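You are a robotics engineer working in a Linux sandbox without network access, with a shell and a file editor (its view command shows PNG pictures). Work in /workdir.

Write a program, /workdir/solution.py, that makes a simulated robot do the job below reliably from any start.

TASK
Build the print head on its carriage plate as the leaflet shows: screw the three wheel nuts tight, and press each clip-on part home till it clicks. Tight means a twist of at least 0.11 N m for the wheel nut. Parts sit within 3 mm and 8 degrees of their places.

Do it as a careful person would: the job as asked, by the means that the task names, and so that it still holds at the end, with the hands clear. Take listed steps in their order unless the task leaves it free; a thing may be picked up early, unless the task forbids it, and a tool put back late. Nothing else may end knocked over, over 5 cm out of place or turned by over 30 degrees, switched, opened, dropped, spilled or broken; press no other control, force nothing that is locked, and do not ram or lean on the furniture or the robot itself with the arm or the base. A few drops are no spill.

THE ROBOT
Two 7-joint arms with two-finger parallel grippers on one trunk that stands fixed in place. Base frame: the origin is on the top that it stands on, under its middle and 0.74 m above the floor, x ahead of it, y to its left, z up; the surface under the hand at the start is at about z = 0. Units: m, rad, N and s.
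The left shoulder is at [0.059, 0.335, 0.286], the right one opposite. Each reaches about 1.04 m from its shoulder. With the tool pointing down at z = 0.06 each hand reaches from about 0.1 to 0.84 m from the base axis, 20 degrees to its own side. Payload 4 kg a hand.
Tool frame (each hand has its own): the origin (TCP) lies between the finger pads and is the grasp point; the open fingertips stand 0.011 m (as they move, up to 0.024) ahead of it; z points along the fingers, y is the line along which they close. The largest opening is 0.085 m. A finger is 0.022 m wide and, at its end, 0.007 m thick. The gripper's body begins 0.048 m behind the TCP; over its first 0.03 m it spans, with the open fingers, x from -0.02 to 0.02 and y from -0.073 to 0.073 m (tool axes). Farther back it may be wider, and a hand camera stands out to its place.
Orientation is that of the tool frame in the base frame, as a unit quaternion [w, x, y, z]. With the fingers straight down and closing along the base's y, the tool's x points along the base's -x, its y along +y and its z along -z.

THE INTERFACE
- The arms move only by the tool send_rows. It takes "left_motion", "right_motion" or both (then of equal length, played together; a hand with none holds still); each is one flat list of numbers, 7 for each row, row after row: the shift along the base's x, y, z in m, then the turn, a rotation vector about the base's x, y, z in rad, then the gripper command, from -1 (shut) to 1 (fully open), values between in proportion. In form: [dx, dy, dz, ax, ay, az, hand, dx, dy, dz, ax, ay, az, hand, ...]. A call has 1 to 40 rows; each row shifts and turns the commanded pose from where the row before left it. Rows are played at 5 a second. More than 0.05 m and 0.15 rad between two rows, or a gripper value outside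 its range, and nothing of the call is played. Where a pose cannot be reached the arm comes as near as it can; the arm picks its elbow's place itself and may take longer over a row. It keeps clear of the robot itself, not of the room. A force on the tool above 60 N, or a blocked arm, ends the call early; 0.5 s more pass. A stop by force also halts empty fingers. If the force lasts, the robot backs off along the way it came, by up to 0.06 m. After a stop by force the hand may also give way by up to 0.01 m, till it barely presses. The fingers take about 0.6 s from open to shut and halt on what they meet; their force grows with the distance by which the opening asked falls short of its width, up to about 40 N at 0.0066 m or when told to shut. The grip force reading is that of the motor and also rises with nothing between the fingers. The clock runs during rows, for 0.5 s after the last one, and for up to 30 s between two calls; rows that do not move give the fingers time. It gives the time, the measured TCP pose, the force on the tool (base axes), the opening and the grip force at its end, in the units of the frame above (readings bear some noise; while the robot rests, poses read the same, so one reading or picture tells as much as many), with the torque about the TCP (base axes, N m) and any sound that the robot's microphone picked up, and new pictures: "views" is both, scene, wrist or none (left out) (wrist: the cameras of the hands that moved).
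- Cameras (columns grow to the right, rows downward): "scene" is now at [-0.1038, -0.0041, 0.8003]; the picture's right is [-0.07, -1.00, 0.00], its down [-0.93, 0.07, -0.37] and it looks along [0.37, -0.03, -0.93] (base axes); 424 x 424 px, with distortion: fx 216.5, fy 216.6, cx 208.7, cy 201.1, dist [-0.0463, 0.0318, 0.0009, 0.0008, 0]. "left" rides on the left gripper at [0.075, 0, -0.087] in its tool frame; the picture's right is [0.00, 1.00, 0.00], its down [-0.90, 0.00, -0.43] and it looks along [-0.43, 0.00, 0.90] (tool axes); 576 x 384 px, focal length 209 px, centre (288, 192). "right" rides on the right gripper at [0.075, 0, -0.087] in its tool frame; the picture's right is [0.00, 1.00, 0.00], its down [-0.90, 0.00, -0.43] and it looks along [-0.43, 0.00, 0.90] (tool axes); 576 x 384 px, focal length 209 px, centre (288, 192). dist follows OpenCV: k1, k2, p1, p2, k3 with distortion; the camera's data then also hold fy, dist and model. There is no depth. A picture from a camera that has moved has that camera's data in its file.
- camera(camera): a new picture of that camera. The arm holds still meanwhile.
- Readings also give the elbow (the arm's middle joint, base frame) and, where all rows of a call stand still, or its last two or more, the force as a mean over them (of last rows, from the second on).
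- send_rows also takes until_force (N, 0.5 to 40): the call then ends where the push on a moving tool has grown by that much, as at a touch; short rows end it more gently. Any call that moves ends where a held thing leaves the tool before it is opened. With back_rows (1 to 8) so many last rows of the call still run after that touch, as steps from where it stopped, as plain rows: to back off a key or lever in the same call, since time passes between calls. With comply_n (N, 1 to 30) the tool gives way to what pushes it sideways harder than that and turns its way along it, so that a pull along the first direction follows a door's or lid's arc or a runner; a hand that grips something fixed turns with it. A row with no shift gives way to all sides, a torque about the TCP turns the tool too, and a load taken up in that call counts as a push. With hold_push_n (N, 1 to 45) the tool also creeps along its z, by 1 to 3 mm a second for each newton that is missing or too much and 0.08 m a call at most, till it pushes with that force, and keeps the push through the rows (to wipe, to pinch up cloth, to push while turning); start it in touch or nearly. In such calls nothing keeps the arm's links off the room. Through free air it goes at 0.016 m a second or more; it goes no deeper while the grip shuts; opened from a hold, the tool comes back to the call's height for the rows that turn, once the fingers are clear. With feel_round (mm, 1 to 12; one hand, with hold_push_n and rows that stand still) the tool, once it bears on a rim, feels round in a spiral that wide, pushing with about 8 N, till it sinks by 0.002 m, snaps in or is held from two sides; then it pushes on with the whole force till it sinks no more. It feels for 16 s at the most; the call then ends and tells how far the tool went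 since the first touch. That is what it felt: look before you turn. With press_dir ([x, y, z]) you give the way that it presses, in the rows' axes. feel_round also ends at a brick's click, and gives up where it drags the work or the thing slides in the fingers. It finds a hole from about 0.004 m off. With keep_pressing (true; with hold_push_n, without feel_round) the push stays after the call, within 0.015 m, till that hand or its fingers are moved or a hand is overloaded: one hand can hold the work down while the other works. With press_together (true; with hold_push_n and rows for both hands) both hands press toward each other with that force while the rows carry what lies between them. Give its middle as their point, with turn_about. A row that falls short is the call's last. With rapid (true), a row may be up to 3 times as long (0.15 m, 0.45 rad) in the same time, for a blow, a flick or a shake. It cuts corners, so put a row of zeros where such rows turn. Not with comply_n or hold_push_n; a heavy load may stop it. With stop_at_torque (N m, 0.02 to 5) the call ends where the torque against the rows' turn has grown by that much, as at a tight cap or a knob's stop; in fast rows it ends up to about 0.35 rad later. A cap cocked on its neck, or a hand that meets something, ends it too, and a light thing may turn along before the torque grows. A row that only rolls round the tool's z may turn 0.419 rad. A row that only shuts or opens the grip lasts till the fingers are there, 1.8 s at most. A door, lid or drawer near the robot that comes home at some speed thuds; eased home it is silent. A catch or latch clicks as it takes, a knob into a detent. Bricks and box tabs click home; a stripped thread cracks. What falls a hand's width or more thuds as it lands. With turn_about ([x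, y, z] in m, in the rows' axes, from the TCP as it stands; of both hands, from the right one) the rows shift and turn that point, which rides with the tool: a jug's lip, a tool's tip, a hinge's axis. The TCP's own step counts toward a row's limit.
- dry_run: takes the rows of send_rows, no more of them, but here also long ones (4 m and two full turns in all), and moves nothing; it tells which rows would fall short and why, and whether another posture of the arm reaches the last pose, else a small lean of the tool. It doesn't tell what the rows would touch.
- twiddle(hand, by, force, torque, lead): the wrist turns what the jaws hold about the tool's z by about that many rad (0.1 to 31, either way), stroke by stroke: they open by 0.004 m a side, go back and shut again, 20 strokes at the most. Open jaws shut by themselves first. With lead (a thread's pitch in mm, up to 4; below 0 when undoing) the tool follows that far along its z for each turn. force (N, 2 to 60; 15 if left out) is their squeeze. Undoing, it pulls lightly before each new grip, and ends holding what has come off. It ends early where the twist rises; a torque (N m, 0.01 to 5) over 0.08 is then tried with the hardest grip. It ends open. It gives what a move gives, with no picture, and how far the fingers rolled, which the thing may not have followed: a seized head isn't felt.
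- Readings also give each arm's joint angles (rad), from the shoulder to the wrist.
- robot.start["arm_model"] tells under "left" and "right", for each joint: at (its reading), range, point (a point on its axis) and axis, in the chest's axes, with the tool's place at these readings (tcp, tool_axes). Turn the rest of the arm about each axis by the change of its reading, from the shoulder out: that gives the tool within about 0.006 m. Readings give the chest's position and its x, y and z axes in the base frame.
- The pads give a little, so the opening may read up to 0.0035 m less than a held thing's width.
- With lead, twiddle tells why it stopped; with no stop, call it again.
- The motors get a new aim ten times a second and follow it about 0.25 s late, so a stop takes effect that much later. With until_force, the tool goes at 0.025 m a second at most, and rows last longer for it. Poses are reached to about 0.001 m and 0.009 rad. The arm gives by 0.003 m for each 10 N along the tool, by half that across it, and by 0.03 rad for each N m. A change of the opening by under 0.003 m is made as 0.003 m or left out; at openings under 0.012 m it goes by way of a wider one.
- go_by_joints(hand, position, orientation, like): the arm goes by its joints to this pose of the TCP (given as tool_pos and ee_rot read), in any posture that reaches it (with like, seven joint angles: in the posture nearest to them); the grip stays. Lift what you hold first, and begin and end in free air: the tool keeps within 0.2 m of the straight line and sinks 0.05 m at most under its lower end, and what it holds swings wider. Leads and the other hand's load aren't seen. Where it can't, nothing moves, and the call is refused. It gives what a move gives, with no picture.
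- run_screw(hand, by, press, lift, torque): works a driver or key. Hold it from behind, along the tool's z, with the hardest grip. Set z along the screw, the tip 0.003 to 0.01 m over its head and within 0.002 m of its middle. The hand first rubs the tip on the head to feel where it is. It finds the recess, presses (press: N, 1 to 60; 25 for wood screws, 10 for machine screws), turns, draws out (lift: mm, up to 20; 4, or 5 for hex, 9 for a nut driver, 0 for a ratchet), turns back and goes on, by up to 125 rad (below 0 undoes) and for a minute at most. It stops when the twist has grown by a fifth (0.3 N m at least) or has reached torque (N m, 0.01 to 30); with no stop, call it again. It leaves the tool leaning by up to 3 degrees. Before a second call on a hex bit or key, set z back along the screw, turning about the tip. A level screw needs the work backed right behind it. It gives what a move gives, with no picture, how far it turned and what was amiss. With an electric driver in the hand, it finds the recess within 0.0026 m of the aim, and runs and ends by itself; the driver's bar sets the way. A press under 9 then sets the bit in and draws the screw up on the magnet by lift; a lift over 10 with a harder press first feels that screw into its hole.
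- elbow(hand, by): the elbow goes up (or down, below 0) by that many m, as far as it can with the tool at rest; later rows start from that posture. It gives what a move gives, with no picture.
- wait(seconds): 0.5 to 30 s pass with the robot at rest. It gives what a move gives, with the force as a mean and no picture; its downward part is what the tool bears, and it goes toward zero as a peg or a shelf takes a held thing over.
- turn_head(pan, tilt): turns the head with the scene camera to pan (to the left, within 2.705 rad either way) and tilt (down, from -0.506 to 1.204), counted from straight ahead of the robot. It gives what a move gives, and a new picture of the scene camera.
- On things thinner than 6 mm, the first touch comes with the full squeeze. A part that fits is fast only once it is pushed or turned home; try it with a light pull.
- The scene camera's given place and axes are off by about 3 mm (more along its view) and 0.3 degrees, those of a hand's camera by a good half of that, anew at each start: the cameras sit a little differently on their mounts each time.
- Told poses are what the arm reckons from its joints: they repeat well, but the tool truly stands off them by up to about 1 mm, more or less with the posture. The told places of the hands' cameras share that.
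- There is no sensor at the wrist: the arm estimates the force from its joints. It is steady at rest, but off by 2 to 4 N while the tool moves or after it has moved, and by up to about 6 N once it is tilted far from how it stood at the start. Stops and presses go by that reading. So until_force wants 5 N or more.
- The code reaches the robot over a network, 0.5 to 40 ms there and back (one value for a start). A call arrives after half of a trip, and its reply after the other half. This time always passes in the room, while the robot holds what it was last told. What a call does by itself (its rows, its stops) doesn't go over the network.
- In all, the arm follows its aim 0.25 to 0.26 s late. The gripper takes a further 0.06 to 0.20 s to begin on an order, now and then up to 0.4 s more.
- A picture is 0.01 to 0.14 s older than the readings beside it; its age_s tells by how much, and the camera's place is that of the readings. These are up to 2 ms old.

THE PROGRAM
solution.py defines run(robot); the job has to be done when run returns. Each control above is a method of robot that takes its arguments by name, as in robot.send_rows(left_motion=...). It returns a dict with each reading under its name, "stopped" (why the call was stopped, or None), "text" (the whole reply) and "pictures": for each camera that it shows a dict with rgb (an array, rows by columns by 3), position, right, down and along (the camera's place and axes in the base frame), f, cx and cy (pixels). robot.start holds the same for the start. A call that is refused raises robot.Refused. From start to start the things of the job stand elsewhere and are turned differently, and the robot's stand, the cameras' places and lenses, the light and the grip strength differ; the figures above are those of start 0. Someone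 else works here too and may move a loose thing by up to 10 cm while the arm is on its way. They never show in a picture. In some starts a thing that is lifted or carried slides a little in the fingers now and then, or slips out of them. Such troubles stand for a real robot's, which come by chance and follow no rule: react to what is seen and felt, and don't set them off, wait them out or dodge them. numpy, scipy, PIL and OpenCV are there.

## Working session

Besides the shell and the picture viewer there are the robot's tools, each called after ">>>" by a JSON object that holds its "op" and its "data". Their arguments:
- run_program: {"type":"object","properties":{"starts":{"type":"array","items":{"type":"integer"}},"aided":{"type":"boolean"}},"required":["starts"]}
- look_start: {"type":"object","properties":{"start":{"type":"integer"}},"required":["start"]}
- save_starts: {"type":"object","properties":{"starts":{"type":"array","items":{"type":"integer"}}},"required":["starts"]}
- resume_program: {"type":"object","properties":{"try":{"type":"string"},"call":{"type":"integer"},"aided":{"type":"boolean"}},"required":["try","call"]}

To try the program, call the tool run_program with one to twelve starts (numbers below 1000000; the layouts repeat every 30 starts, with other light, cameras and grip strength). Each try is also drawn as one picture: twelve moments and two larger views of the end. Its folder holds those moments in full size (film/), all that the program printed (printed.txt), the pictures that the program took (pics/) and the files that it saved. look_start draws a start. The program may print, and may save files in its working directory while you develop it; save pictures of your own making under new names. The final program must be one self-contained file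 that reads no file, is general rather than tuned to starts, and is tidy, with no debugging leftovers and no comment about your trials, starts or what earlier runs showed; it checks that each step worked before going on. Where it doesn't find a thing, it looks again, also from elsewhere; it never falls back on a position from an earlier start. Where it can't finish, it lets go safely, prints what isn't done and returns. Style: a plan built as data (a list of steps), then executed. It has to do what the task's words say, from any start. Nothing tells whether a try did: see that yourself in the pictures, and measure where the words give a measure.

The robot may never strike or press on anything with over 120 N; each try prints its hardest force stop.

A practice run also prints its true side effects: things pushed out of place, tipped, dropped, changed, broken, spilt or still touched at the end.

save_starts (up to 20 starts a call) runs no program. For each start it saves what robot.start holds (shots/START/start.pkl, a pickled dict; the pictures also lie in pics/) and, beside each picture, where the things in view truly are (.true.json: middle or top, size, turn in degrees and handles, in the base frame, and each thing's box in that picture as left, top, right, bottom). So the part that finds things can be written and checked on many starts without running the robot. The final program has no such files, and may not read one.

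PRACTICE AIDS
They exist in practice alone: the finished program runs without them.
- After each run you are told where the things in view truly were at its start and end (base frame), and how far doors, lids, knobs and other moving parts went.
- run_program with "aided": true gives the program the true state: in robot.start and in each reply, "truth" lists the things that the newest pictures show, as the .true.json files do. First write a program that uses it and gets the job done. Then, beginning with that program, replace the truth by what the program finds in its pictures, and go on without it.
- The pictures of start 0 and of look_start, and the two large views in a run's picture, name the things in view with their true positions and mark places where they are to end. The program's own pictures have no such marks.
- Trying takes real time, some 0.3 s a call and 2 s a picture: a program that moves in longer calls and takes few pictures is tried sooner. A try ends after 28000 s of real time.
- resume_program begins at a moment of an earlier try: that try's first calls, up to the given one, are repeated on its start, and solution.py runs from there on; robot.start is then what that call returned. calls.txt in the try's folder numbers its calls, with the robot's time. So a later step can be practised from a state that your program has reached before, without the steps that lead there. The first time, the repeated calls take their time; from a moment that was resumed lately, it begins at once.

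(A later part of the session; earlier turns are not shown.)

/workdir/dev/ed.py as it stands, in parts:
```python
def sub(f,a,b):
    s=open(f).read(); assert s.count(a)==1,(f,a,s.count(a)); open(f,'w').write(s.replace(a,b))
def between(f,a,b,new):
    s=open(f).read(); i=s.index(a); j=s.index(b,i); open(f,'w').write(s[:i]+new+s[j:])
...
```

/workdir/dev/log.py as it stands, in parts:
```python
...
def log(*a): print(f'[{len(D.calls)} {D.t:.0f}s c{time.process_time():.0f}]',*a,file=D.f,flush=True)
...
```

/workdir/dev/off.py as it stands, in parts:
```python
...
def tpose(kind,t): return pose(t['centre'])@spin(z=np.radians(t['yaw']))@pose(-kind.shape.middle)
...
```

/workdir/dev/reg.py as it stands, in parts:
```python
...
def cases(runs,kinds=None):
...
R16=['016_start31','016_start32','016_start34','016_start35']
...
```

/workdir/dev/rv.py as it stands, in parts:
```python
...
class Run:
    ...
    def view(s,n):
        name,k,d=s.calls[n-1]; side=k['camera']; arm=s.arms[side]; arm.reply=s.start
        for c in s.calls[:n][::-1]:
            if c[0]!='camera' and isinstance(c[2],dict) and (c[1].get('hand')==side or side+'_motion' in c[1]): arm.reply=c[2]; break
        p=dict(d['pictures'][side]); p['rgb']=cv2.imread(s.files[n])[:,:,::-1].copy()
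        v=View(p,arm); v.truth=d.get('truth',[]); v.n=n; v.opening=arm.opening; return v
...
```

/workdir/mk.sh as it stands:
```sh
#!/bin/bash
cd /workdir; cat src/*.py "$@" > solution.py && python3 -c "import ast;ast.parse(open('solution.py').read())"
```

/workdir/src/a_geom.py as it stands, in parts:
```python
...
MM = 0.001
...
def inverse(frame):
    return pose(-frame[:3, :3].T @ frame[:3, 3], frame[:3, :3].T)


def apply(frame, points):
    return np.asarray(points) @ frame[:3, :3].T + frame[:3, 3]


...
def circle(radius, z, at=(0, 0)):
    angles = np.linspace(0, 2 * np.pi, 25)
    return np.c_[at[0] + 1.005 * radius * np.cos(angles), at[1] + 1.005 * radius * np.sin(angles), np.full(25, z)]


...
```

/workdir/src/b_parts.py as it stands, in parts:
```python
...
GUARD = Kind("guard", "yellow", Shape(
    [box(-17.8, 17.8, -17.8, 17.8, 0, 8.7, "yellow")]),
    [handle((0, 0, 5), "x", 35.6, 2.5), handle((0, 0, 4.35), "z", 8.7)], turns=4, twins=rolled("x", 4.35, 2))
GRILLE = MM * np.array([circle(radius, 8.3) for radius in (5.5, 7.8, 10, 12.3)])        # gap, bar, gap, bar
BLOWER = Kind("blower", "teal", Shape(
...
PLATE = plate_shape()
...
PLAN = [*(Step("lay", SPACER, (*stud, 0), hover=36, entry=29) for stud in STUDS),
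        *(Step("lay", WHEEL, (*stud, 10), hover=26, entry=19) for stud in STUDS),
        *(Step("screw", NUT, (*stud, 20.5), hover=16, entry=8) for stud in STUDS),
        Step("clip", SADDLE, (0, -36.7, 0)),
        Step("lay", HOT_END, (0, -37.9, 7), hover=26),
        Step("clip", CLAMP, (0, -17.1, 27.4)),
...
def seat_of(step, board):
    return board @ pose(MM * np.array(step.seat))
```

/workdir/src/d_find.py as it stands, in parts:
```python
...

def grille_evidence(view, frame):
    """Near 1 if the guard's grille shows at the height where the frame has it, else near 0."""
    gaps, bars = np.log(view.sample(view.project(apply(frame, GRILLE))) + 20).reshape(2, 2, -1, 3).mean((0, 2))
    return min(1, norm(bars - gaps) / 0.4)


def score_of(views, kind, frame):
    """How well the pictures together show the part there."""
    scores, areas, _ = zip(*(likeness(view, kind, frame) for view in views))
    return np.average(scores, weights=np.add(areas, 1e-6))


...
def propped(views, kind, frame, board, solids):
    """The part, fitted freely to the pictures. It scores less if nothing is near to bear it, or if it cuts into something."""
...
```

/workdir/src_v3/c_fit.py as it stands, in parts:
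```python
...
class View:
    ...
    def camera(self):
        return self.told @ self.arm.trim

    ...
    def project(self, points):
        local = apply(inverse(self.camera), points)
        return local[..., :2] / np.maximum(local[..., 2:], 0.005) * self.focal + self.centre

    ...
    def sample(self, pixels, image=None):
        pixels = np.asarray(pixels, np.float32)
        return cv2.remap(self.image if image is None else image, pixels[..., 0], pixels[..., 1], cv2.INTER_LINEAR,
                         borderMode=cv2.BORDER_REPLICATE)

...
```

```bash
cd /workdir; cat src/g_job.py
```

```text
# ---------------------------------------------------------------- the work

TIGHT = 0.16        # N m, with a margin over the twist that the task asks for
PITCH = 0.8         # mm
TRIALS = [(0, 0), (1.3, 0), (-1.3, 0), (0, 1.2), (0, -1.2), (2.5, 0), (-2.5, 0)]    # mm beside the seat, in the tool's axes
SEARCH_ORDER = [SADDLE, GUARD, PROBE, NUT, BLOWER, FAN, CLAMP, HOT_END, SPACER, WHEEL, SHROUD, BELT_GRIP]


class Setback(Exception):
    """An attempt has failed; another may work."""


class Stuck(Exception):
    """The job can't go on."""


def survey_poses(side):
    return [pointing_down(0.34, 0.36 * side, 0.17, np.pi) @ spin(y=-0.35), pointing_down(0.42, 0.36 * side, 0.17, np.pi),
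            pointing_down(0.42, 0.11 * side, 0.17, np.pi), pointing_down(0.24, 0.08 * side, 0.17, np.pi),
            pointing_down(0.16, -0.08 * side, 0.17, np.pi - side * np.pi / 2)]


class Bench:
    """Knows where the board and the parts are, and looks for them."""

    def __init__(self, robot):
        self.arms = [Arm(robot, "left"), Arm(robot, "right")]
        self.board = None
        self.loose, self.done = [], []
        self.mirages = []               # parts that a close look did not bear out

    def fitted(self, board):
        return [Part(step.kind, seat_of(step, board), 1.0) for step in self.done]

    def solids(self, board):
        return [(part.kind.shape, part.frame) for part in self.fitted(board)]

    def around(self, but=None):
        return Surroundings(self.board, self.arms, [part for part in self.loose + self.fitted(self.board) if part is not but])

    def go(self, arm, goal, opening=None):
        """Takes one hand to the goal, with the other out of its way."""
        for other in self.arms:
            if other is not arm or not len(arm.load) and abs(arm.reading("joint angles")[2]) > 1.1:
                other.go_home()
        return arm.travel(goal, opening)

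    def views_from(self, arm, poses):
        views = []
        for tool in poses:
            self.go(arm, tool, WIDEST)
            views.append(arm.look())
        return views

    def survey(self, twist):
        """Pictures of the whole table, with the hands twisted by that angle."""
        views = []
        for arm in self.arms:
            poses = [arm.freed(tool @ spin(z=twist)) for tool in survey_poses(arm.sign)]
            own = self.views_from(arm, [tool for tool in poses if arm.chain.solve(tool) is not None])
            arm.table_colour = table_colour(own) if arm.table_colour is None else arm.table_colour
            views += own
        return views

    def look_around(self, arm, part, distance):
        return self.views_from(arm, viewpoints(arm, part.frame, part.place, distance, self.around()))

    def set_up(self):
        """Finds the board, the plate as each arm sees it, and the parts."""
        for arm in self.arms:
            arm.swing_home()
        views = []
        for twist in (0, 0.7, -0.7):
            views += self.survey(twist)
            board = find_board(views)
            if board is not None:
                break
        else:
            raise Stuck("the board is nowhere to be seen")
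        board, self.loose, self.mirages = calibrate(views, board, self.solids(board)), [], []
        for arm in reversed(self.arms):
            arm.board = board
            close = self.views_from(arm, [pointing_down(*board[:2, 3], 0.1 + 0.02 * abs(k), np.pi - arm.sign * (1.5 * k + 0.6))
                                          for k in (1, 0, -1)])
            arm.board = self.board = calibrate(close, board, self.solids(board))
            if agreement(close, PLATE, arm.board, self.solids(board))[0] < 0.35:
                raise Stuck("the plate can't be made out")
            views += close
        for kind in SEARCH_ORDER:
            self.note(views, kind)

    def missing(self, kind):
        return sum(step.kind is kind for step in PLAN[len(self.done):]) - sum(part.kind is kind for part in self.loose)

    def obstacles(self, board, but=None):
        return [(PLATE, board)] + self.solids(board) + [(part.kind.shape, part.frame) for part in self.loose if part is not but]

    def note(self, views, kind, anywhere=False):
        """Adds the missing parts of that kind which the pictures show: on the ground, or anywhere."""
        mirages = [part for part in self.mirages if part.kind is kind]
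        if self.missing(kind) > 0:
            self.loose += search(views, kind, self.board, self.loose + self.fitted(self.board) + mirages, self.missing(kind))
        if self.missing(kind) > 0 and anywhere:
            part = search_propped(views, kind, self.board, self.obstacles(self.board))
            self.loose += [part] if part and not any(part.overlaps(other) for other in mirages) else []

    def look_for(self, kind, arm=None, last=None):
        """Looks for missing parts: where the arm last had one, and then all over the table."""
        rounds = [lambda: [arm.look()], lambda: self.look_around(arm, last, 0.13)] if arm else []
        views = []
        for more in rounds + [partial(self.survey, 0), self.plate_views, partial(self.survey, 0.7), partial(self.survey, -0.7)]:
            views += more()
            self.note(views, kind, len(views) > 1)
            if self.missing(kind) <= 0:
                return
        self.mirages.clear()
        self.note(views, kind, True)

    def plate_views(self):
        arm = max(self.arms, key=lambda arm: arm.sign * self.board[1, 3])
        return self.views_from(arm, viewpoints(arm, self.board, self.board[:3, 3], 0.13, self.around()))

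    def is_plain(self, part):
        """Whether one picture is enough to tell how the part lies."""
        heights = ground(self.board, apply(part.frame, part.kind.shape.cloud))
        return part.frame[2, 2] > 0.999 and np.ptp(heights) < MM and not part.kind.twins and not part.fallen

    def examine(self, part, arm, thorough):
        """The part as new pictures show it: the one from where the hand is and, in doubt, some from its sides."""
        kind, solids = part.kind, self.obstacles(arm.board, part)
        others = [other for other in self.loose + self.fitted(arm.board) if other is not part]
        views = [] if thorough else [arm.look()]
        seen = confirmed(views, part, arm.board, others, solids, SURE + 0.12)
        if thorough or seen.score > SURE / 2 and not (seen.score > SURE and self.is_plain(seen)):
            views += self.look_around(arm, part, 0.075)
            seen = confirmed(views, part, arm.board, others, solids, 1.0)
        self.loose.remove(part)
        if seen.score < 0.8 * SURE:
            self.mirages.append(part)
            self.look_for(kind, arm, part)
            raise Setback(f"the {kind.name} is not where it was")
        for index, other in enumerate(self.loose):
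            if norm(other.place - seen.place) < 0.08 and not other.fallen:
                fresh = measured(views, other.kind, other.frame, arm.board)
                self.loose[index] = fresh if fresh.score > max(SURE, 0.8 * other.score) else other
        self.loose.append(seen)
        return seen


class Fitter(Bench):
    """Takes the parts and fits them."""

    def __init__(self, robot):
        super().__init__(robot)
        self.failures = []              # arms and tool poses with which the present step has gone wrong
        self.detour = 0                 # the cost of setting a part down on the way; it grows each time
        self.held = None

    def carry_out(self, step):
        self.failures, self.detour, trouble = [], 5, None
        for _ in range(10):
            try:
                grasp = self.take(self.choose(step))
                if grasp.direct and self.mount(grasp, step):
                    self.done.append(step)
                    return
                self.detour += 3
                self.set_down()
            except Setback as setback:
                trouble = setback
        raise Stuck(trouble or f"the {step.kind.name} won't go onto its seat")

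    def choose(self, step):
        """A grasp, planned on fresh pictures, of a part for the step or else of one that is in its way."""
        if self.missing(step.kind) > 0:
            self.look_for(step.kind)
        parts = [part for part in self.loose if part.kind is step.kind]
        if not parts:
            raise Stuck(f"no {step.kind.name} is to be found")
        grasp, part = self.fresh_grasp(parts, seat_of(step, self.board))
        if not grasp:
            near = [other for other in self.loose if other is not part and norm(other.place - part.place) < 0.07]
            grasp = near and self.fresh_grasp(near, None)[0]
        if not grasp:
            raise Setback(f"the fingers can't get at the {step.kind.name}")
        return grasp

    def fresh_grasp(self, parts, seat):
        """Goes to the handiest of the parts and examines it; gives its grasp, if there is one, and the part."""
        plans = [(best_grasp(part, seat, self.around(part), self.failures, self.detour), part) for part in parts]
        grasp, part = min(plans, key=lambda plan: plan[0].cost if plan[0] else np.inf)
        arm = grasp.arm if grasp else max(self.arms, key=lambda arm: arm.sign * part.place[1])
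        thorough = not grasp or not self.is_plain(part) or bool(self.failures)
        if not thorough:
            self.go(arm, arm.freed(grasp.tool), WIDEST)
        part = self.examine(part, arm, thorough)
        return best_grasp(part, seat, self.around(part), self.failures, self.detour), part

    def give_up(self, grasp, reason):
        """Opens the fingers and draws back from a grasp that has gone wrong."""
        self.failures.append((grasp.arm, grasp.tool))
        grasp.arm.grip(grasp.opening)
        grasp.arm.rise()
        raise Setback(reason)

    def take(self, grasp):
        """Closes the fingers on the part and lifts it; the grasp then tells where it sits in them."""
        arm, part, kind = grasp.arm, grasp.part, grasp.part.kind
        above = arm.freed(grasp.tool)
        self.go(arm, above, grasp.opening)
        if not arm.is_at(above, 6 * MM) or not arm.lower(grasp.tool):
            self.give_up(grasp, f"the hand is stopped short of the {kind.name}")
        view, others = arm.look(), [(BOARD, shift(z=-MM) @ arm.board)] + self.solids(arm.board)
        frame = fit([view], kind.shape, part.frame, spread((2, 2, 0.1), (0.1, 0.1, 4 if kind.turns else 0.1)),
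                    others=others, level=True)
        plain = view.shows(apply(frame, kind.shape.cloud), others).mean() > 0.6 and not self.failures
        if plain and likeness(view, kind, frame, 2)[0] < SURE / 2 and agreement([view], kind.shape, frame, others)[0] < 0.4:
            self.give_up(grasp, f"the {kind.name} is not between the fingers")
        arm.grip(0)
        if abs(arm.opening - grasp.handle.width) > 3.5 * MM:
            self.give_up(grasp, f"the fingers have not closed squarely on the {kind.name}")
        moved = apply(frame, kind.shape.middle) - part.place + grasp.tool[:3, 3] - arm.tool[:3, 3]
        grasp.hold = pose(moved @ arm.tool[:3, :3] * (1, 0, 1)) @ grasp.hold
        if grasp.direct:
            grasp.hold = self.hold_in(arm.look(), grasp)
        self.loose.remove(part)
        self.lift(grasp)
        return grasp

    def lift(self, grasp):
        self.held, grasp.arm.load = grasp, apply(grasp.hold, grasp.part.kind.shape.corners)
        grasp.arm.rise()
        self.check_hold()

    def hold_in(self, view, grasp):
        """The held part's frame in the tool's, as the picture shows it."""
        return inverse(view.tool) @ fit([view], grasp.part.kind.shape, view.tool @ grasp.hold, spread((1.5, 1.5, 0.05), 0.05))

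    def check_hold(self):
        """If the part has left the fingers, looks for it."""
        grasp = self.held
        arm, kind = grasp.arm, grasp.part.kind
        if arm.opening < grasp.handle.width - 4 * MM or "left the tool" in (arm.reply["stopped"] or ""):
            last = Part(kind, laid_level(kind.shape, arm.tool @ grasp.hold, self.board), 0.0)
            self.release()
            arm.travel(arm.freed(arm.aim), WIDEST)
            self.look_for(kind, arm, last)
            raise Setback(f"the {kind.name} has slipped out of the fingers")

    def release(self):
        grasp, self.held = self.held, None
        grasp.arm.load = np.zeros((0, 3))
        grasp.arm.grip(grasp.opening)

    def carry(self, goal):
        self.go(self.held.arm, goal)
        self.check_hold()

    def set_down(self):
        """Puts the held part on a free spot, or else back where it was."""
        grasp = self.held
        arm, kind = grasp.arm, grasp.part.kind
        for goal in (landing(grasp, self.around()), grasp.tool):
            if goal is not None:
                self.carry(arm.freed(goal))
                if arm.is_at(arm.freed(goal), 0.01, 0.1):
                    break
        arm.lower(goal)
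        self.check_hold()
        self.loose.append(Part(kind, laid_level(kind.shape, arm.tool @ grasp.hold, self.board), SURE))
        self.release()
        arm.rise()

    def line_up(self, grasp, step):
        """Brings the part over its seat and measures both in one picture. Gives the seat, or None if the part
        has slid in the fingers."""
        arm, shape = grasp.arm, step.kind.shape
        self.carry(shift(z=MM * (step.hover + 3)) @ seat_of(step, arm.board) @ inverse(grasp.hold))
        view = arm.look()
        hold = self.hold_in(view, grasp)
        if abs(hold[0, 3] - grasp.hold[0, 3]) > 1.3 * MM:
            return None
        arm.middles.append(apply(hold, grasp.handle.point)[1])
        grasp.hold = shift(y=(np.median(arm.middles) - arm.middles[-1]) / 2) @ hold
        others = self.solids(arm.board) + [(shape, view.tool @ hold)]
        board = fit([view], PLATE, arm.board, spread((1, 1, 0.01), (0.01, 0.01, 0.1)), (2.5, 2, 1.5), others)
        if agreement([view], PLATE, board, others)[0] < 0.35:
            self.set_down()
            self.set_up()
            raise Setback("the plate is not where it was")
        return seat_of(step, board)

    def mount(self, grasp, step):
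        """Fits the held part and tells whether it did; if not, it holds it again."""
        arm, seat = grasp.arm, self.line_up(grasp, step)
        if seat is None:
            return False
        clicks, goal = arm.clicks, seat @ inverse(grasp.hold)

        def height():
            return (arm.tool[2, 3] - goal[2, 3]) / MM

        def goes_in(aside):
            arm.follow([shift(z=MM * step.hover) @ goal @ shift(*MM * np.array(aside))])
            arm.touch(MM * (step.hover + 4))
            if step.action == "clip" and arm.clicks == clicks:
                arm.press(25, 1)
            self.check_hold()
            return arm.clicks > clicks or height() < step.entry

        if any(goes_in(aside) for aside in TRIALS):
            left, left_at = height(), arm.aim
            self.release()
            if step.action == "screw":
                home = self.tighten(grasp, seat, left)
            elif step.action == "clip":
                if arm.clicks == clicks:
                    self.touch_top(grasp, seat, left)
                    arm.press(54, 5)
                home = arm.clicks > clicks
            else:
                home = (left < 1.2 or self.touch_top(grasp, seat, left) < 1.5) and self.shows_on(seat, step.kind, arm)
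            arm.rise()
            if home:
                return True
            arm.travel(arm.freed(left_at), grasp.opening)
            arm.lower(left_at)
            arm.grip(0)
        self.failures.append((arm, grasp.tool))
        self.lift(grasp)
        return False

    def touch_top(self, grasp, seat, height):
        """Sets both fingertips on the part, which stands about so many mm over its seat; tells how many it is."""
        arm, cloud, width = grasp.arm, grasp.part.kind.shape.cloud, grasp.handle.width
        opening, top = max(7 * MM, width - 14 * MM), cloud[norm(cloud[:, :2]) < width / 2 + MM, 2].max()
        goal = seat @ pose(top * UP, grasp.hold[:3, :3].T) @ shift(z=-fingertip(opening))
        above = shift(z=MM * (max(height, 2) + 6)) @ goal
        arm.follow([shift(z=above[2, 3] - arm.aim[2, 3]) @ arm.aim, above], pace=0.01)
        arm.grip(opening)
        arm.touch(arm.tool[2, 3] - goal[2, 3] + 5 * MM)
        return (arm.tool[2, 3] - goal[2, 3]) / MM

    def tighten(self, grasp, seat, height):
        """Runs the nut down its stud, from so many mm over its seat. It is tight once a new try can't turn it any
        more. Tells whether it is tight and down; if not, it is undone."""
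        arm, tight = grasp.arm, False
        goal = seat @ inverse(shift(x=-grasp.hold[0, 3]) @ grasp.hold)
        arm.follow([shift(z=MM * height) @ goal])
        for _ in range(7):
            stopped = arm.call("twiddle", hand=arm.side, by=31, force=15, torque=TIGHT, lead=PITCH)
            tight = "torque" in (stopped or "") and arm.reply["fingers rolled"] < 1
            if tight:
                break
        arm.grip(grasp.opening)
        height = self.touch_top(grasp, seat, height)
        if tight and height < 1.8:
            return True
        arm.rise()
        arm.travel(shift(z=MM * height) @ goal, grasp.opening)
        for _ in range(3):
            if arm.call("twiddle", hand=arm.side, by=-31, force=15, lead=-PITCH):
                break
        arm.grip(grasp.opening)
        return False

    def shows_on(self, seat, kind, arm):
        """Whether a picture from above shows the part on its seat."""
        arm.rise()
        return likeness(arm.look(), kind, seat, 2)[0] > SURE / 2

    def clear_away(self):
        """Sets down what is still held and takes the hands away."""
        if self.held:
            with suppress(Setback):
                self.set_down()
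        for arm in self.arms:
            arm.go_home()


def run(robot):
    fitter = Fitter(robot)
    try:
        fitter.set_up()
        for step in PLAN:
            fitter.carry_out(step)
    except (Stuck, robot.Refused) as reason:
        print(f"Stopped: {reason}.")
    fitter.clear_away()
    undone = [f"{step.action} the {step.kind.name}" for step in PLAN[len(fitter.done):]]
    print("Not done: " + ", ".join(undone) + "." if undone else "The print head is built.")
```

```bash
cd /workdir; for f in dev/log.py dev/nonut.py dev/drop.py dev/rv.py dev/reg.py dev/t3.py dev/t4.py dev/ed.py dev/sum.py; do echo "#### $f"; cat $f; done; ls runs
```

```text
#### dev/log.py


# ================= development logging (not part of the final file)
import pickle,time,traceback,resource
np.set_printoptions(precision=2,suppress=True,linewidth=220)
NAMES={'spacer':'wheel spacer','wheel':'carriage wheel','nut':'wheel nut','saddle':'hot end saddle','hot end':'hot end','clamp':'hot end clamp','shroud':'fan shroud','fan':'hot end fan','guard':'fan guard','blower':'part blower','probe':'bed probe','belt grip':'belt grip'}
class D: f=None; calls=[]; t=0; truth=[]; notes=[]; fitter=None
def log(*a): print(f'[{len(D.calls)} {D.t:.0f}s c{time.process_time():.0f}]',*a,file=D.f,flush=True)
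def show(T): return np.r_[T[:3,3]/MM,np.degrees(turn_of(T))]
class Proxy:
    def __init__(s,r): s.r=r; s.start=r.start; s.Refused=r.Refused
    def __getattr__(s,n):
        def f(**k):
            try: o=getattr(s.r,n)(**k)
            except s.Refused as e: D.calls.append((n,k,str(e))); log('REFUSED',n,e); raise
            d={a:b for a,b in o.items() if a!='pictures'}; d['pictures']={c:{a:b for a,b in p.items() if a!='rgb'} for c,p in o.get('pictures',{}).items()}
            D.calls.append((n,k,d)); D.t=o.get('time_s',D.t)
            if o.get('truth'): D.truth=o['truth']
            x=[l for l in o['text'].split('\n') if l and not l.startswith(('left_','right_','time_s','chest','head','truth','pictures','stopped: None'))]
            x=' | '.join(l for l in x if 'joints allow' not in l and 'changed by as much as was asked' not in l)
            if n!='camera' and x and x!='heard: snap': log('   ~',n,x[:330])
            return o
        return f
def vs_truth(p):
    ts=[t for t in D.truth if t['name']==NAMES[p.kind.name]]
    if not ts: return ''
    t=min(ts,key=lambda t:norm(p.place-t['centre'])); e=wrap(np.radians(t['yaw']-np.degrees(np.arctan2(p.frame[1,0],p.frame[0,0])))*p.kind.turns)/max(p.kind.turns,1)
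    return f"| truth off {(p.place-t['centre'])/MM} yaw {np.degrees(e):.0f} tilt {t['tilt']}"
def dpart(p): return f"{p.kind.name} {p.place/MM} up {p.frame[2,:3]} score {p.score:.2f}"+' PROPPED'*p.fallen
def dgrasp(g):
    h=apply(g.hold,g.handle.point)
    return f"{g.arm.side} {'direct' if g.direct else 'DETOUR up->'+str(g.lying[2,:3])} cost {g.cost:.1f} lean {np.degrees(np.arccos(min(1,-g.tool[2,2])))*np.sign(-g.tool[2,0]):.0f} slide {h[0]/MM:.1f} depth {(fingertip(g.handle.width)-h[2])/MM:.1f} w {g.handle.width/MM:.0f} open {g.opening/MM:.0f}"
def hook(cls,name,after=None,before=None):
    old=getattr(cls,name) if cls else globals()[name]
    def new(*a,**k):
        if before: before(*a,**k)
        r=old(*a,**k)
        if after: after(r,*a,**k)
        return r
    if cls: setattr(cls,name,new)
    else: globals()[name]=new
def note(x): D.notes.append(x); log('!!',x)
hook(Fitter,'carry_out',before=lambda s,st:(setattr(D,'fitter',s),log('=====',len(s.done),st.kind.name)))
hook(Bench,'set_up',after=lambda r,s:[log('board',a.side,show(a.board),'trim',show(a.trim)) for a in s.arms]+[log('found',dpart(p)) for p in s.loose]+[note('missing '+k.name) for k in SEARCH_ORDER if s.missing(k)])
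hook(Bench,'look_for',before=lambda s,k,*a:log('look_for',k.name),after=lambda r,s,k,*a:log('  now',[dpart(p) for p in s.loose if p.kind is k]))
hook(Bench,'survey',before=lambda s,t:log('survey',t))
hook(Bench,'look_around',after=lambda r,*a:log('looked around',len(r)))
hook(Bench,'examine',after=lambda r,s,p,a,t:log('examined',dpart(r),'moved',round(norm(r.place-p.place)/MM,1),vs_truth(r)))
hook(Fitter,'take',before=lambda s,g:log('take',dgrasp(g)),after=lambda r,s,g:log('  width',g.arm.opening,'joints',g.arm.reading('joint angles')))
hook(Fitter,'set_down',before=lambda s:log('set down'),after=lambda r,s:log('  at',dpart(s.loose[-1])))
def _hold(r,s,v,g):
    sh=g.part.kind.shape; F=v.tool@r
    log('  hold',(r-g.hold)[:3,3]/MM,'y',round(apply(r,g.handle.point)[1]/MM,2),'agree %.2f/%d'%agreement([v],sh,F),'like %.2f'%likeness(v,g.part.kind,F)[0])
hook(Fitter,'hold_in',after=_hold)
hook(Fitter,'line_up',after=lambda r,s,g,st:note('slid '+st.kind.name) if r is None else (log('  seat',show(inverse(seat_of(st,g.arm.board))@r)),setattr(D,'goal',r@inverse(g.hold))))
def _rel(a): return f"rel {(a.tool[:3,3]-D.goal[:3,3])/MM} F {a.reading('ft_force')} clicks {a.clicks} w {a.opening}"
hook(Arm,'touch',after=lambda r,a,d:log('  touch',_rel(a)))
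hook(Arm,'press',after=lambda r,a,f,n:log('  press',f,'peak',D.calls[-2][2][a.side+'_ft_force'][2],_rel(a)))
hook(Arm,'lower',after=lambda r,a,g:log('  lower',r,(a.tool[:3,3]-g[:3,3])/MM,'turn',np.degrees(twist_between(g,a.tool)[3:])))
hook(Arm,'travel',after=lambda r,a,g,o=None:None if a.is_at(g) else log('  !travel off',a.side,show(g)[:3],(a.tool[:3,3]-g[:3,3])/MM,np.degrees(twist_between(g,a.tool)[3:]),a.reading('joint angles')))
hook(Arm,'swing_home',before=lambda a:log('swing',a.side,a.reading('joint angles')))
hook(Fitter,'touch_top',after=lambda r,s,g,se,h:log('  touch_top',round(r,2)))
hook(Fitter,'mount',after=lambda r,s,g,st:None if r else note('no mount '+st.kind.name))
hook(Fitter,'tighten',after=lambda r,s,g,se,h:log('  tightened',r,_rel(g.arm)))
hook(Setback,'__init__',before=lambda s,m:note(m))
_like=likeness
def likeness(v,k,F,reach=1):
    r=_like(v,k,F,reach); who=sys._getframe(1).f_code.co_name
    if who in('take','shows_on'): log('  %s look %.2f area %d'%(who,*r[:2]))
    return r
import sys
_run=run
def run(robot):
    D.f=open('log.txt','w'); t0=time.time()
    try: _run(Proxy(robot))
    except Exception: log(traceback.format_exc()); print('EXC',traceback.format_exc()[-300:])
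    pickle.dump((dict(robot.start,pictures={}),D.calls),open('calls.pkl','wb'))
    print(f'sim {D.t:.0f}s real {time.time()-t0:.0f}s cpu {time.process_time():.0f}s rss {resource.getrusage(0).ru_maxrss//1024} calls {len(D.calls)}',D.notes)
#### dev/nonut.py
Fitter.tighten=lambda s,g,seat,h: True
#### dev/drop.py
# ---- practice harness: drop each part once somewhere over the plate
_line_up=Fitter.line_up; D.dropped=set(); D.rng=None; D.P=1.0
def _drop(s,g,st):
    if D.rng is None: D.rng=np.random.default_rng(int(abs(g.arm.robot.start['left_tool_pos'][0])*1e6))
    if len(s.done) not in D.dropped:
        D.dropped.add(len(s.done))
        if D.rng.random()<D.P:
            a=g.arm; off=D.rng.normal(0,0.018,2)
            s.carry(a.freed(shift(*off)@seat_of(st,a.board)@spin(z=D.rng.normal(0,0.4))@inverse(g.hold)))
            log('DROP',st.kind.name,(a.tool@g.hold)[:3,3]/MM); a.grip(g.opening); a.grip(0); s.check_hold()
    return _line_up(s,g,st)
Fitter.line_up=_drop
hook(Bench,'look_for',after=lambda r,s,k,*a:log('  truth',[(t['centre'],t['yaw'],t['tilt']) for t in D.truth if t['name']==NAMES[k.name]]))
_carry_out=Fitter.carry_out
def _co(s,st):
    try: _carry_out(s,st)
    except Stuck as e:
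        note(f'STUCK {len(s.done)} {e}'); s.done.append(st); D.stuck=getattr(D,'stuck',0)+1
        if D.stuck>1: raise
Fitter.carry_out=_co
_init=Setback.__init__
def _quiet(x):
    log('!!',x)
    if 'slipped' not in x: D.notes.append(x[:40])
note=_quiet
#### dev/rv.py
"""Views from a logged run: R=Run(dir); R.view(n) with n = 1-based call number."""
exec(open('/workdir/dev/off.py').read())
import re
class Run:
    def __init__(s,d):
        s.d=d if d.startswith('/') else '/workdir/runs/'+d
        s.start,s.calls=pickle.load(open(s.d+'/calls.pkl','rb')); s.log=open(s.d+'/log.txt').read().split('\n')
        s.files=dict(zip(s.looks(),sorted([f for f in glob.glob(s.d+'/pics/*.png') if not os.path.basename(f).startswith('000')],key=lambda f:int(os.path.basename(f).split('_')[0]))))
        class Rb: start=s.start; Refused=Exception
        s.arms={k:Arm(Rb,k) for k in('left','right')}
        for l in s.log:
            m=re.search(r'board (\w+) \[(.*?)\] trim \[(.*?)\]',l)
            if m:
                f=lambda t:(lambda v:pose(v[:3]*MM,turn(np.radians(v[3:]))))(np.array(t.split(),float))
                a=s.arms[m[1]]; a.board=f(m[2]); a.trim=f(m[3])
        for k,a in s.arms.items():
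            ns=[n for n in s.looks() if s.calls[n-1][1]['camera']==k][:5]
            a.table_colour=table_colour([s.view(n) for n in ns])
    def looks(s,a=0,b=10**6): return [n+1 for n,c in enumerate(s.calls) if c[0]=='camera' and a<n+1<=b]
    def view(s,n):
        name,k,d=s.calls[n-1]; side=k['camera']; arm=s.arms[side]; arm.reply=s.start
        for c in s.calls[:n][::-1]:
            if c[0]!='camera' and isinstance(c[2],dict) and (c[1].get('hand')==side or side+'_motion' in c[1]): arm.reply=c[2]; break
        p=dict(d['pictures'][side]); p['rgb']=cv2.imread(s.files[n])[:,:,::-1].copy()
        v=View(p,arm); v.truth=d.get('truth',[]); v.n=n; v.opening=arm.opening; return v
    def lines(s,pat): return [(int(l[1:].split()[0]),l) for l in s.log if re.search(pat,l)]
#### dev/reg.py
"""Regression set: every thorough examine of the logged runs. cases() -> (R, line, kind, views, truth, step)"""
exec(open('/workdir/dev/rv.py').read())
def cases(runs,kinds=None):
    for r in runs:
        R=Run(r); step=0
        for i,l in enumerate(R.log):
            if m:=re.search(r'===== (\d+)',l): step=int(m[1])
            if (m:=re.search(r'examined (.*?) \[(.*?)\]',l)) and (k:=re.search(r'looked around (\d)',R.log[i-1])):
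                kind=KEY[m[1].replace(' ','')]
                if kinds and kind not in kinds: continue
                n=int(l[1:].split()[0]); place=np.array(m[2].split(),float)*MM; V=[R.view(x) for x in R.looks(0,n)[-int(k[1]):]]
                ts=[t for v in V for t in v.truth if t['name']==NAMES[kind.name]]
                if ts: yield R,n,kind,V,min(ts,key=lambda t:norm(place-t['centre'])),step,place
R16=['016_start31','016_start32','016_start34','016_start35']
R15=['014_start10','014_start14','014_start27','015_start15','015_start23','015_start25','015_start28','015_start29','013_start19','013_start0','013_start7','013_start22']
def tilt(F): return np.degrees(np.arccos(np.clip(F[2,2],-1,1)))
#### dev/t3.py
exec(open('/workdir/dev/reg.py').read())
# all thorough examines: prior = general finder at the true place (fallen) 
kinds=[KEY[a] for a in sys.argv[2:]]; runs=R16 if sys.argv[1]=='16' else R15 if sys.argv[1]=='15' else sys.argv[1].split(',')
last=None; good=0
for R,n,k,V,t,step,place in cases(runs,kinds):
    if last and last[0]==R.d and last[1] is k and last[2]==t['tilt'] and norm(place-last[3])<0.03: continue
    last=(R.d,k,t['tilt'],place); b=V[0].arm.board; fit_=[Part(s.kind,seat_of(s,b),1) for s in PLAN[:step]]
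    solids=[(PLATE,b)]+[(p.kind.shape,p.frame) for p in fit_]; t0=time.time()
    c=np.array(t['centre']); P=[q for q in spots(V,k,b,solids)[:3] if norm(q-c)<0.045]
    prior=P and propped_at(V,k,P[0],b,solids)
    if not prior: print(R.d[-9:],n,k.name,'NO PRIOR',len(P)); continue
    p=confirmed(V,prior,b,fit_,solids,1.0); tt=t['tilt']; e=abs(tilt(p.frame)-tt); e=min(e,abs(tilt(p.frame)-180+tt)) if k.two_sided else e
    bad=e>6 or norm(p.place-c)>0.003
    if bad: print(R.d[-9:],n,k.name,'truth',tt,'got %.0f'%tilt(p.frame),'off',(p.place-c)/MM,f'{p.score:.2f}','PROP'*p.fallen,'prior %.0f %.2f'%(tilt(prior.frame),prior.score),'%.0fs'%(time.time()-t0),flush=True)
    else: good+=1
print('good',good)
#### dev/t4.py
exec(open('/workdir/dev/reg.py').read())
ims=[]
for R,n,k,V,t,step,place in cases(R16,[GUARD]):
    if n not in (1089,878,994,829): continue
    b=V[0].arm.board; solids=[(PLATE,b)]+[(s.kind.shape,seat_of(s,b)) for s in PLAN[:step]]
    p=propped(V,k,tpose(k,t),b,solids); print(n,t,show(p.frame),p.place/MM,p.score)
    G=Shape(k.shape.pieces,[Mark(GRILLE[1],UP),Mark(GRILLE[3],UP)])
    ims+=[overlay(v,[(G,p.frame)],r=0.026,n=280) for v in V[:2]]
sheet(ims,4)
#### dev/ed.py
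def sub(f,a,b):
    s=open(f).read(); assert s.count(a)==1,(f,a,s.count(a)); open(f,'w').write(s.replace(a,b))
def between(f,a,b,new):
    s=open(f).read(); i=s.index(a); j=s.index(b,i); open(f,'w').write(s[:i]+new+s[j:])
A,B,C,D,E,F,G=['/workdir/src/'+x for x in('a_geom.py','b_parts.py','c_fit.py','d_find.py','e_arm.py','f_grasp.py','g_job.py')]
L='/workdir/dev/log.py'
#### dev/sum.py
import sys,re
for l in open(f'/workdir/runs/{sys.argv[1]}/log.txt'):
    if re.search(r'=====|DROP|!!|  now|  truth|examined|take (left|right)|survey',l):
        l=re.sub(r'\s+',' ',l.strip()); l=re.sub(r'(\d)\.\d\d?(?=[ \]])(?<!0\.\d\d)',r'\1',l) if 0 else l
        print(l[:int(sys.argv[2]) if len(sys.argv)>2 else 190])
002_start1
004_start0
005_start0
006_start22
007_start22
008_start22
009_start22
010_start22
011_start22
011_start52
012_start0
012_start10
012_start14
012_start15
012_start17
012_start19
012_start23
012_start27
012_start28
012_start29
012_start3
012_start7
013_start0
013_start19
013_start22
013_start7
014_start10
014_start14
014_start23
014_start27
015_start15
015_start17
015_start19
015_start23
015_start25
015_start28
015_start29
015_start3
016_start31
016_start32
016_start34
016_start35
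```

```bash
cd /workdir; export OPENBLAS_NUM_THREADS=1; cat dev/off.py; ./mk.sh; python3 dev/t4.py
```

```text
import glob,pickle,time,sys,os
for f in sorted(glob.glob('/workdir/src/*.py')): exec(open(f).read())
np.set_printoptions(precision=2,suppress=True,linewidth=170)
class FakeArm(Arm):
    def __init__(s,side): s.side=side; s.trim=np.eye(4); s.feet=[shift(0.06,0.33),shift(0.06,-0.33)]
ARMS={s:FakeArm(s) for s in('left','right')}
def LV(f,arms=ARMS):
    d=pickle.load(open(f,'rb')); a=arms[d['side']]; a.reply=d['reply']; v=View(d['reply']['pictures'][d['side']],a); v.d=d; v.truth=d['reply'].get('truth',[]); return v
def show(T): return np.r_[T[:3,3]/MM,np.degrees(turn_of(T))]
def overlay(v,items,c=None,r=None,n=420,occ=(),dots=True):
    sh,T=items[0]
    c=apply(T,sh.middle) if c is None else c; r=r or sh.radius*1.15; u=v.project(c); h=r/apply(inverse(v.camera),c)[2]*v.focal*1.1
    sc=n/(2*h); A=np.array([[sc,0,n/2-u[0]*sc],[0,sc,n/2-u[1]*sc]])
    im=cv2.warpAffine(v.rgb,A,(n,n),flags=cv2.INTER_CUBIC)[:,:,::-1].copy()
    for k,(sh,T) in enumerate(items if dots else []):
        for p in v.project(apply(T,sh.points[v.outline(sh,T,list(occ)+items[:k]+items[k+1:])[0]]))@A[:,:2].T+A[:,2]: cv2.circle(im,(int(p[0]*16),int(p[1]*16)),16,(255,0,255),-1,cv2.LINE_AA,4)
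    return im
def sheet(ims,cols,out='v.png'):
    ims=list(ims)
    while len(ims)%cols: ims.append(np.zeros_like(ims[0]))
    cv2.imwrite(out,np.vstack([np.hstack(ims[i:i+cols]) for i in range(0,len(ims),cols)]))
import json
NAMES={'spacer':'wheel spacer','wheel':'carriage wheel','nut':'wheel nut','saddle':'hot end saddle','hot end':'hot end','clamp':'hot end clamp','shroud':'fan shroud','fan':'hot end fan','guard':'fan guard','blower':'part blower','probe':'bed probe','belt grip':'belt grip'}
ALL=[SPACER,WHEEL,NUT,SADDLE,HOT_END,CLAMP,SHROUD,FAN,GUARD,BLOWER,PROBE,BELT_GRIP]
BYNAME={NAMES[k.name]:k for k in ALL}
S12=[0,3,7,10,14,15,17,19,23,27,28,29]
def tpose(kind,t): return pose(t['centre'])@spin(z=np.radians(t['yaw']))@pose(-kind.shape.middle)
def survey(s,pat='*_s[0-9].pkl'): return [LV(f) for f in sorted(glob.glob(f'/workdir/runs/012_start{s}/'+pat))]
def truths(V):
    T=[]
    for v in V:
        for t in v.truth:
            if not any(u['name']==t['name'] and norm(np.array(t['centre'])-u['centre'])<0.003 for u in T): T.append(t)
    return T
def load(s,pat='*.pkl'):
    V=survey(s,pat)
    for side,a in ARMS.items():
        a.trim=np.eye(4); a.table_colour=table_colour([v for v in V if v.arm is a][:5])
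    class J: pass
    js=[]
    for f in glob.glob(f'/workdir/shots/{s%30}/pics/*.true.json'): j=J(); j.truth=json.load(open(f))['things']; js.append(j)
    T=truths(V+js)
    if not any(t['name']=='carriage plate' for t in T): T.append(dict(name='carriage plate',centre=[0,0,0]))
    return V,T
def loadrun(R):
    fs=sorted(glob.glob(R+'/*.pkl')); V=[LV(f) for f in fs]
    for v,f in zip(V,fs): v.tag=os.path.basename(f)[4:-4]
    P={}
    for side,a in ARMS.items():
        a.trim=np.eye(4); a.table_colour=table_colour([v for v in V if v.arm is a][:4])
        W=[v for v in V if v.arm is a and v.tag=='plate']; P[side]=calibrate(W,shift(0.318,0.005,PLATE_TOP)@spin(z=-np.pi/2))
    return V,P
KEY={k.name.replace(' ',''):k for k in ALL}
1089 {'name': 'fan guard', 'centre': [0.4, 0.206, 0.014], 'size': [0.036, 0.036, 0.009], 'yaw': 36.0, 'tilt': 180, 'foot_top_z': [0.009, 0.018]} [400.39 205.28   9.08  -0.23  -0.16  35.91] [400.38 205.29  13.43] 0.6298330549220945
829 {'name': 'fan guard', 'centre': [0.256, -0.049, 0.02], 'size': [0.036, 0.036, 0.009], 'yaw': -19.0, 'tilt': 173, 'foot_top_z': [0.012, 0.027]} [257.91 -49.13  13.72   1.21 -12.24 -18.17] [256.99 -49.08  17.98] 0.5454060161543727
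878 {'name': 'fan guard', 'centre': [0.416, -0.235, 0.014], 'size': [0.036, 0.036, 0.009], 'yaw': -137.0, 'tilt': 180, 'foot_top_z': [0.009, 0.018]} [ 416.73 -234.99    8.52    2.07    0.04 -137.46] [ 416.61 -235.04   12.87] 0.6168116177507965
994 {'name': 'fan guard', 'centre': [0.341, -0.177, 0.014], 'size': [0.036, 0.036, 0.009], 'yaw': 68.0, 'tilt': 0, 'foot_top_z': [0.009, 0.018]} [ 341.67 -176.56    8.33   -0.27   -0.29   68.53] [ 341.64 -176.56   12.68] 0.656808770027386
```

View /workdir/v.png

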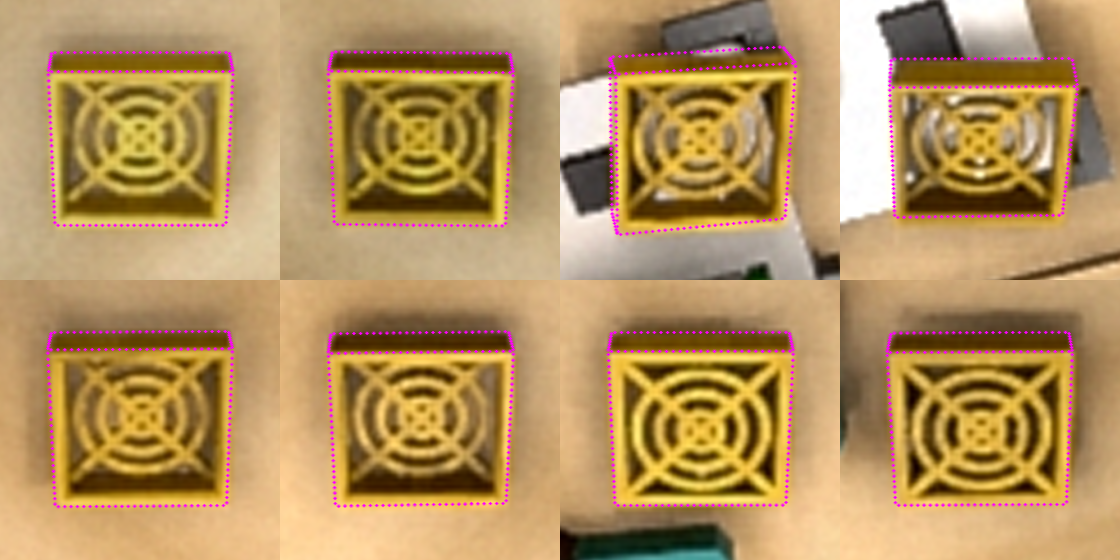

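```bash
cd /workdir; export OPENBLAS_NUM_THREADS=1; cat > dev/t5.py <<'E'
exec(open('/workdir/dev/reg.py').read())
for R,n,k,V,t,step,place in cases(R16,[GUARD]):
    if n not in (1089,878,994,829): continue
    b=V[0].arm.board; solids=[(PLATE,b)]+[(s.kind.shape,seat_of(s,b)) for s in PLAN[:step]]
    p=propped(V,k,tpose(k,t),b,solids); F=p.frame
    if F[2,2]<0: F=F@k.twins[0]
    print(n,t['tilt'])
    for z in (8.7,7.5,6,4.5,3,1.5,0):
        out=[]
        for v in V:
            G=MM*np.array([circle(r,z) for r in (5.5,7.8,10,12.3)])
            gaps,bars=np.log(v.sample(v.project(apply(F,G)))+20).reshape(2,2,-1,3).mean((0,2))
            d=bars-gaps; out.append(d)
        print('  ',z,np.round(np.array(out),2).tolist())
E
python3 dev/t5.py
```

```text
1089 180
   8.7 [[-0.12999999523162842, -0.1599999964237213, -0.20999999344348907], [-0.1599999964237213, -0.1899999976158142, -0.20000000298023224], [-0.11999999731779099, -0.14000000059604645, -0.1599999964237213], [-0.18000000715255737, -0.20000000298023224, -0.20999999344348907]]
   7.5 [[-0.12999999523162842, -0.15000000596046448, -0.20999999344348907], [-0.20000000298023224, -0.23000000417232513, -0.28999999165534973], [-0.11999999731779099, -0.12999999523162842, -0.1599999964237213], [-0.18000000715255737, -0.20000000298023224, -0.25]]
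   6 [[-0.009999999776482582, -0.029999999329447746, 0.009999999776482582], [-0.07999999821186066, -0.09000000357627869, -0.09000000357627869], [-0.009999999776482582, -0.009999999776482582, 0.03999999910593033], [-0.07000000029802322, -0.07999999821186066, -0.07000000029802322]]
   4.5 [[0.11999999731779099, 0.12999999523162842, 0.27000001072883606], [0.11999999731779099, 0.14000000059604645, 0.2800000011920929], [0.14000000059604645, 0.1599999964237213, 0.2800000011920929], [0.11999999731779099, 0.14000000059604645, 0.25]]
   3 [[0.17000000178813934, 0.18000000715255737, 0.3199999928474426], [0.20000000298023224, 0.23000000417232513, 0.4000000059604645], [0.1899999976158142, 0.20999999344348907, 0.3199999928474426], [0.17000000178813934, 0.1899999976158142, 0.28999999165534973]]
   1.5 [[0.09000000357627869, 0.09000000357627869, 0.11999999731779099], [0.14000000059604645, 0.17000000178813934, 0.25999999046325684], [0.12999999523162842, 0.14000000059604645, 0.17000000178813934], [0.07999999821186066, 0.09000000357627869, 0.09000000357627869]]
   0 [[-0.009999999776482582, -0.019999999552965164, -0.07999999821186066], [0.009999999776482582, 0.019999999552965164, -0.009999999776482582], [0.03999999910593033, 0.03999999910593033, 0.019999999552965164], [-0.019999999552965164, -0.029999999329447746, -0.07999999821186066]]
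829 173
   8.7 [[-0.14000000059604645, -0.15000000596046448, -0.15000000596046448], [-0.11999999731779099, -0.14000000059604645, -0.09000000357627869], [-0.17000000178813934, -0.20000000298023224, -0.18000000715255737], [-0.07999999821186066, -0.10999999940395355, -0.09000000357627869]]
   7.5 [[-0.03999999910593033, -0.03999999910593033, -0.0], [-0.05000000074505806, -0.05000000074505806, 0.029999999329447746], [-0.14000000059604645, -0.17000000178813934, -0.17000000178813934], [-0.019999999552965164, -0.03999999910593033, -0.0]]
   6 [[0.10000000149011612, 0.10999999940395355, 0.1599999964237213], [0.029999999329447746, 0.03999999910593033, 0.14000000059604645], [0.019999999552965164, 0.019999999552965164, 0.05000000074505806], [0.03999999910593033, 0.029999999329447746, 0.05999999865889549]]
   4.5 [[0.15000000596046448, 0.17000000178813934, 0.1899999976158142], [0.019999999552965164, 0.019999999552965164, 0.05000000074505806], [0.15000000596046448, 0.18000000715255737, 0.2199999988079071], [0.07999999821186066, 0.07000000029802322, 0.05999999865889549]]
   3 [[0.10999999940395355, 0.11999999731779099, 0.10999999940395355], [-0.009999999776482582, -0.029999999329447746, -0.07000000029802322], [0.14000000059604645, 0.17000000178813934, 0.1599999964237213], [0.07000000029802322, 0.05000000074505806, 0.0]]
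   1.5 [[0.05999999865889549, 0.05999999865889549, 0.03999999910593033], [-0.09000000357627869, -0.10999999940395355, -0.1899999976158142], [0.05999999865889549, 0.07000000029802322, 0.05999999865889549], [0.029999999329447746, -0.0, -0.07000000029802322]]
   0 [[0.009999999776482582, 0.019999999552965164, 0.009999999776482582], [-0.11999999731779099, -0.14000000059604645, -0.20999999344348907], [0.0, 0.009999999776482582, 0.029999999329447746], [-0.019999999552965164, -0.05999999865889549, -0.12999999523162842]]
878 180
   8.7 [[-0.1599999964237213, -0.18000000715255737, -0.20999999344348907], [-0.17000000178813934, -0.20000000298023224, -0.23999999463558197], [-0.18000000715255737, -0.20999999344348907, -0.27000001072883606], [-0.11999999731779099, -0.14000000059604645, -0.14000000059604645]]
   7.5 [[-0.1899999976158142, -0.23000000417232513, -0.30000001192092896], [-0.15000000596046448, -0.18000000715255737, -0.23000000417232513], [-0.14000000059604645, -0.1599999964237213, -0.1899999976158142], [-0.14000000059604645, -0.1599999964237213, -0.20000000298023224]]
   6 [[-0.09000000357627869, -0.10000000149011612, -0.10000000149011612], [-0.009999999776482582, -0.009999999776482582, 0.029999999329447746], [0.019999999552965164, 0.029999999329447746, 0.10999999940395355], [-0.05000000074505806, -0.05000000074505806, -0.0]]
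   4.5 [[0.07999999821186066, 0.10000000149011612, 0.20999999344348907], [0.15000000596046448, 0.18000000715255737, 0.30000001192092896], [0.15000000596046448, 0.1899999976158142, 0.30000001192092896], [0.10000000149011612, 0.12999999523162842, 0.30000001192092896]]
   3 [[0.17000000178813934, 0.20000000298023224, 0.3499999940395355], [0.1599999964237213, 0.1899999976158142, 0.30000001192092896], [0.14000000059604645, 0.1599999964237213, 0.20000000298023224], [0.1599999964237213, 0.20000000298023224, 0.3799999952316284]]
   1.5 [[0.11999999731779099, 0.14000000059604645, 0.20999999344348907], [0.07999999821186066, 0.10000000149011612, 0.14000000059604645], [0.05000000074505806, 0.05999999865889549, 0.03999999910593033], [0.10999999940395355, 0.12999999523162842, 0.17000000178813934]]
   0 [[0.009999999776482582, 0.009999999776482582, -0.03999999910593033], [-0.019999999552965164, -0.019999999552965164, -0.03999999910593033], [0.0, 0.009999999776482582, -0.009999999776482582], [0.009999999776482582, 0.0, -0.10000000149011612]]
994 0
   8.7 [[0.28999999165534973, 0.3499999940395355, 0.550000011920929], [0.30000001192092896, 0.36000001430511475, 0.550000011920929], [0.30000001192092896, 0.36000001430511475, 0.4699999988079071], [0.20999999344348907, 0.25, 0.44999998807907104]]
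   7.5 [[0.20999999344348907, 0.25, 0.3799999952316284], [0.23000000417232513, 0.27000001072883606, 0.3799999952316284], [0.25, 0.30000001192092896, 0.36000001430511475], [0.17000000178813934, 0.20000000298023224, 0.3499999940395355]]
   6 [[0.05000000074505806, 0.05999999865889549, 0.10000000149011612], [0.05999999865889549, 0.07000000029802322, 0.09000000357627869], [0.10999999940395355, 0.12999999523162842, 0.14000000059604645], [0.05999999865889549, 0.05999999865889549, 0.07999999821186066]]
   4.5 [[-0.07999999821186066, -0.07999999821186066, -0.12999999523162842], [-0.05000000074505806, -0.05999999865889549, -0.07000000029802322], [-0.029999999329447746, -0.03999999910593033, -0.07000000029802322], [-0.03999999910593033, -0.05999999865889549, -0.11999999731779099]]
   3 [[-0.12999999523162842, -0.14000000059604645, -0.1899999976158142], [-0.10000000149011612, -0.10999999940395355, -0.12999999523162842], [-0.10000000149011612, -0.11999999731779099, -0.14000000059604645], [-0.10000000149011612, -0.11999999731779099, -0.20000000298023224]]
   1.5 [[-0.10999999940395355, -0.11999999731779099, -0.14000000059604645], [-0.07999999821186066, -0.09000000357627869, -0.09000000357627869], [-0.07999999821186066, -0.09000000357627869, -0.07000000029802322], [-0.09000000357627869, -0.10999999940395355, -0.15000000596046448]]
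   0 [[-0.05999999865889549, -0.05999999865889549, -0.05000000074505806], [-0.009999999776482582, 0.0, 0.029999999329447746], [-0.019999999552965164, -0.019999999552965164, 0.029999999329447746], [-0.05000000074505806, -0.05999999865889549, -0.05000000074505806]]
```

```bash
cd /workdir; export OPENBLAS_NUM_THREADS=1; cat > dev/e1.py <<'E'
exec(open('/workdir/dev/ed.py').read())
sub(B,'''GRILLE = MM * np.array([circle(radius, 8.3) for radius in (5.5, 7.8, 10, 12.3)])        # gap, bar, gap, bar''',
'''# The rings of its grille (gap, bar, gap, bar) on the upper and on the lower face.
GRILLE = MM * np.array([[circle(radius, z) for radius in (5.5, 7.8, 10, 12.3)] for z in (8.5, 5.2)])''')
between(D,'def grille_evidence','def score_of','''def grille_evidence(view, frame):
    """Above 0, up to 1, if the guard's bright bars show at the height where the frame has them."""
    rings = GRILLE[int(apply(inverse(frame), view.camera[:3, 3])[2] < 0)]
    gaps, bars = np.log(view.sample(view.project(apply(frame, rings))) + 20).reshape(2, 2, -1).mean((0, 2))
    return np.clip((bars - gaps) / 0.25, -1, 1)


''')
E
python3 dev/e1.py; (time python3 dev/t3.py 16 guard) 2>&1 | tail -20
```

```text
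6_start34 829 guard truth 173 got 180 off [ 0.46 -0.38 -2.6 ] 0.63  prior 167 0.58 13s
good 8

real	2m3.965s
user	2m0.338s
sys	0m0.367s
```

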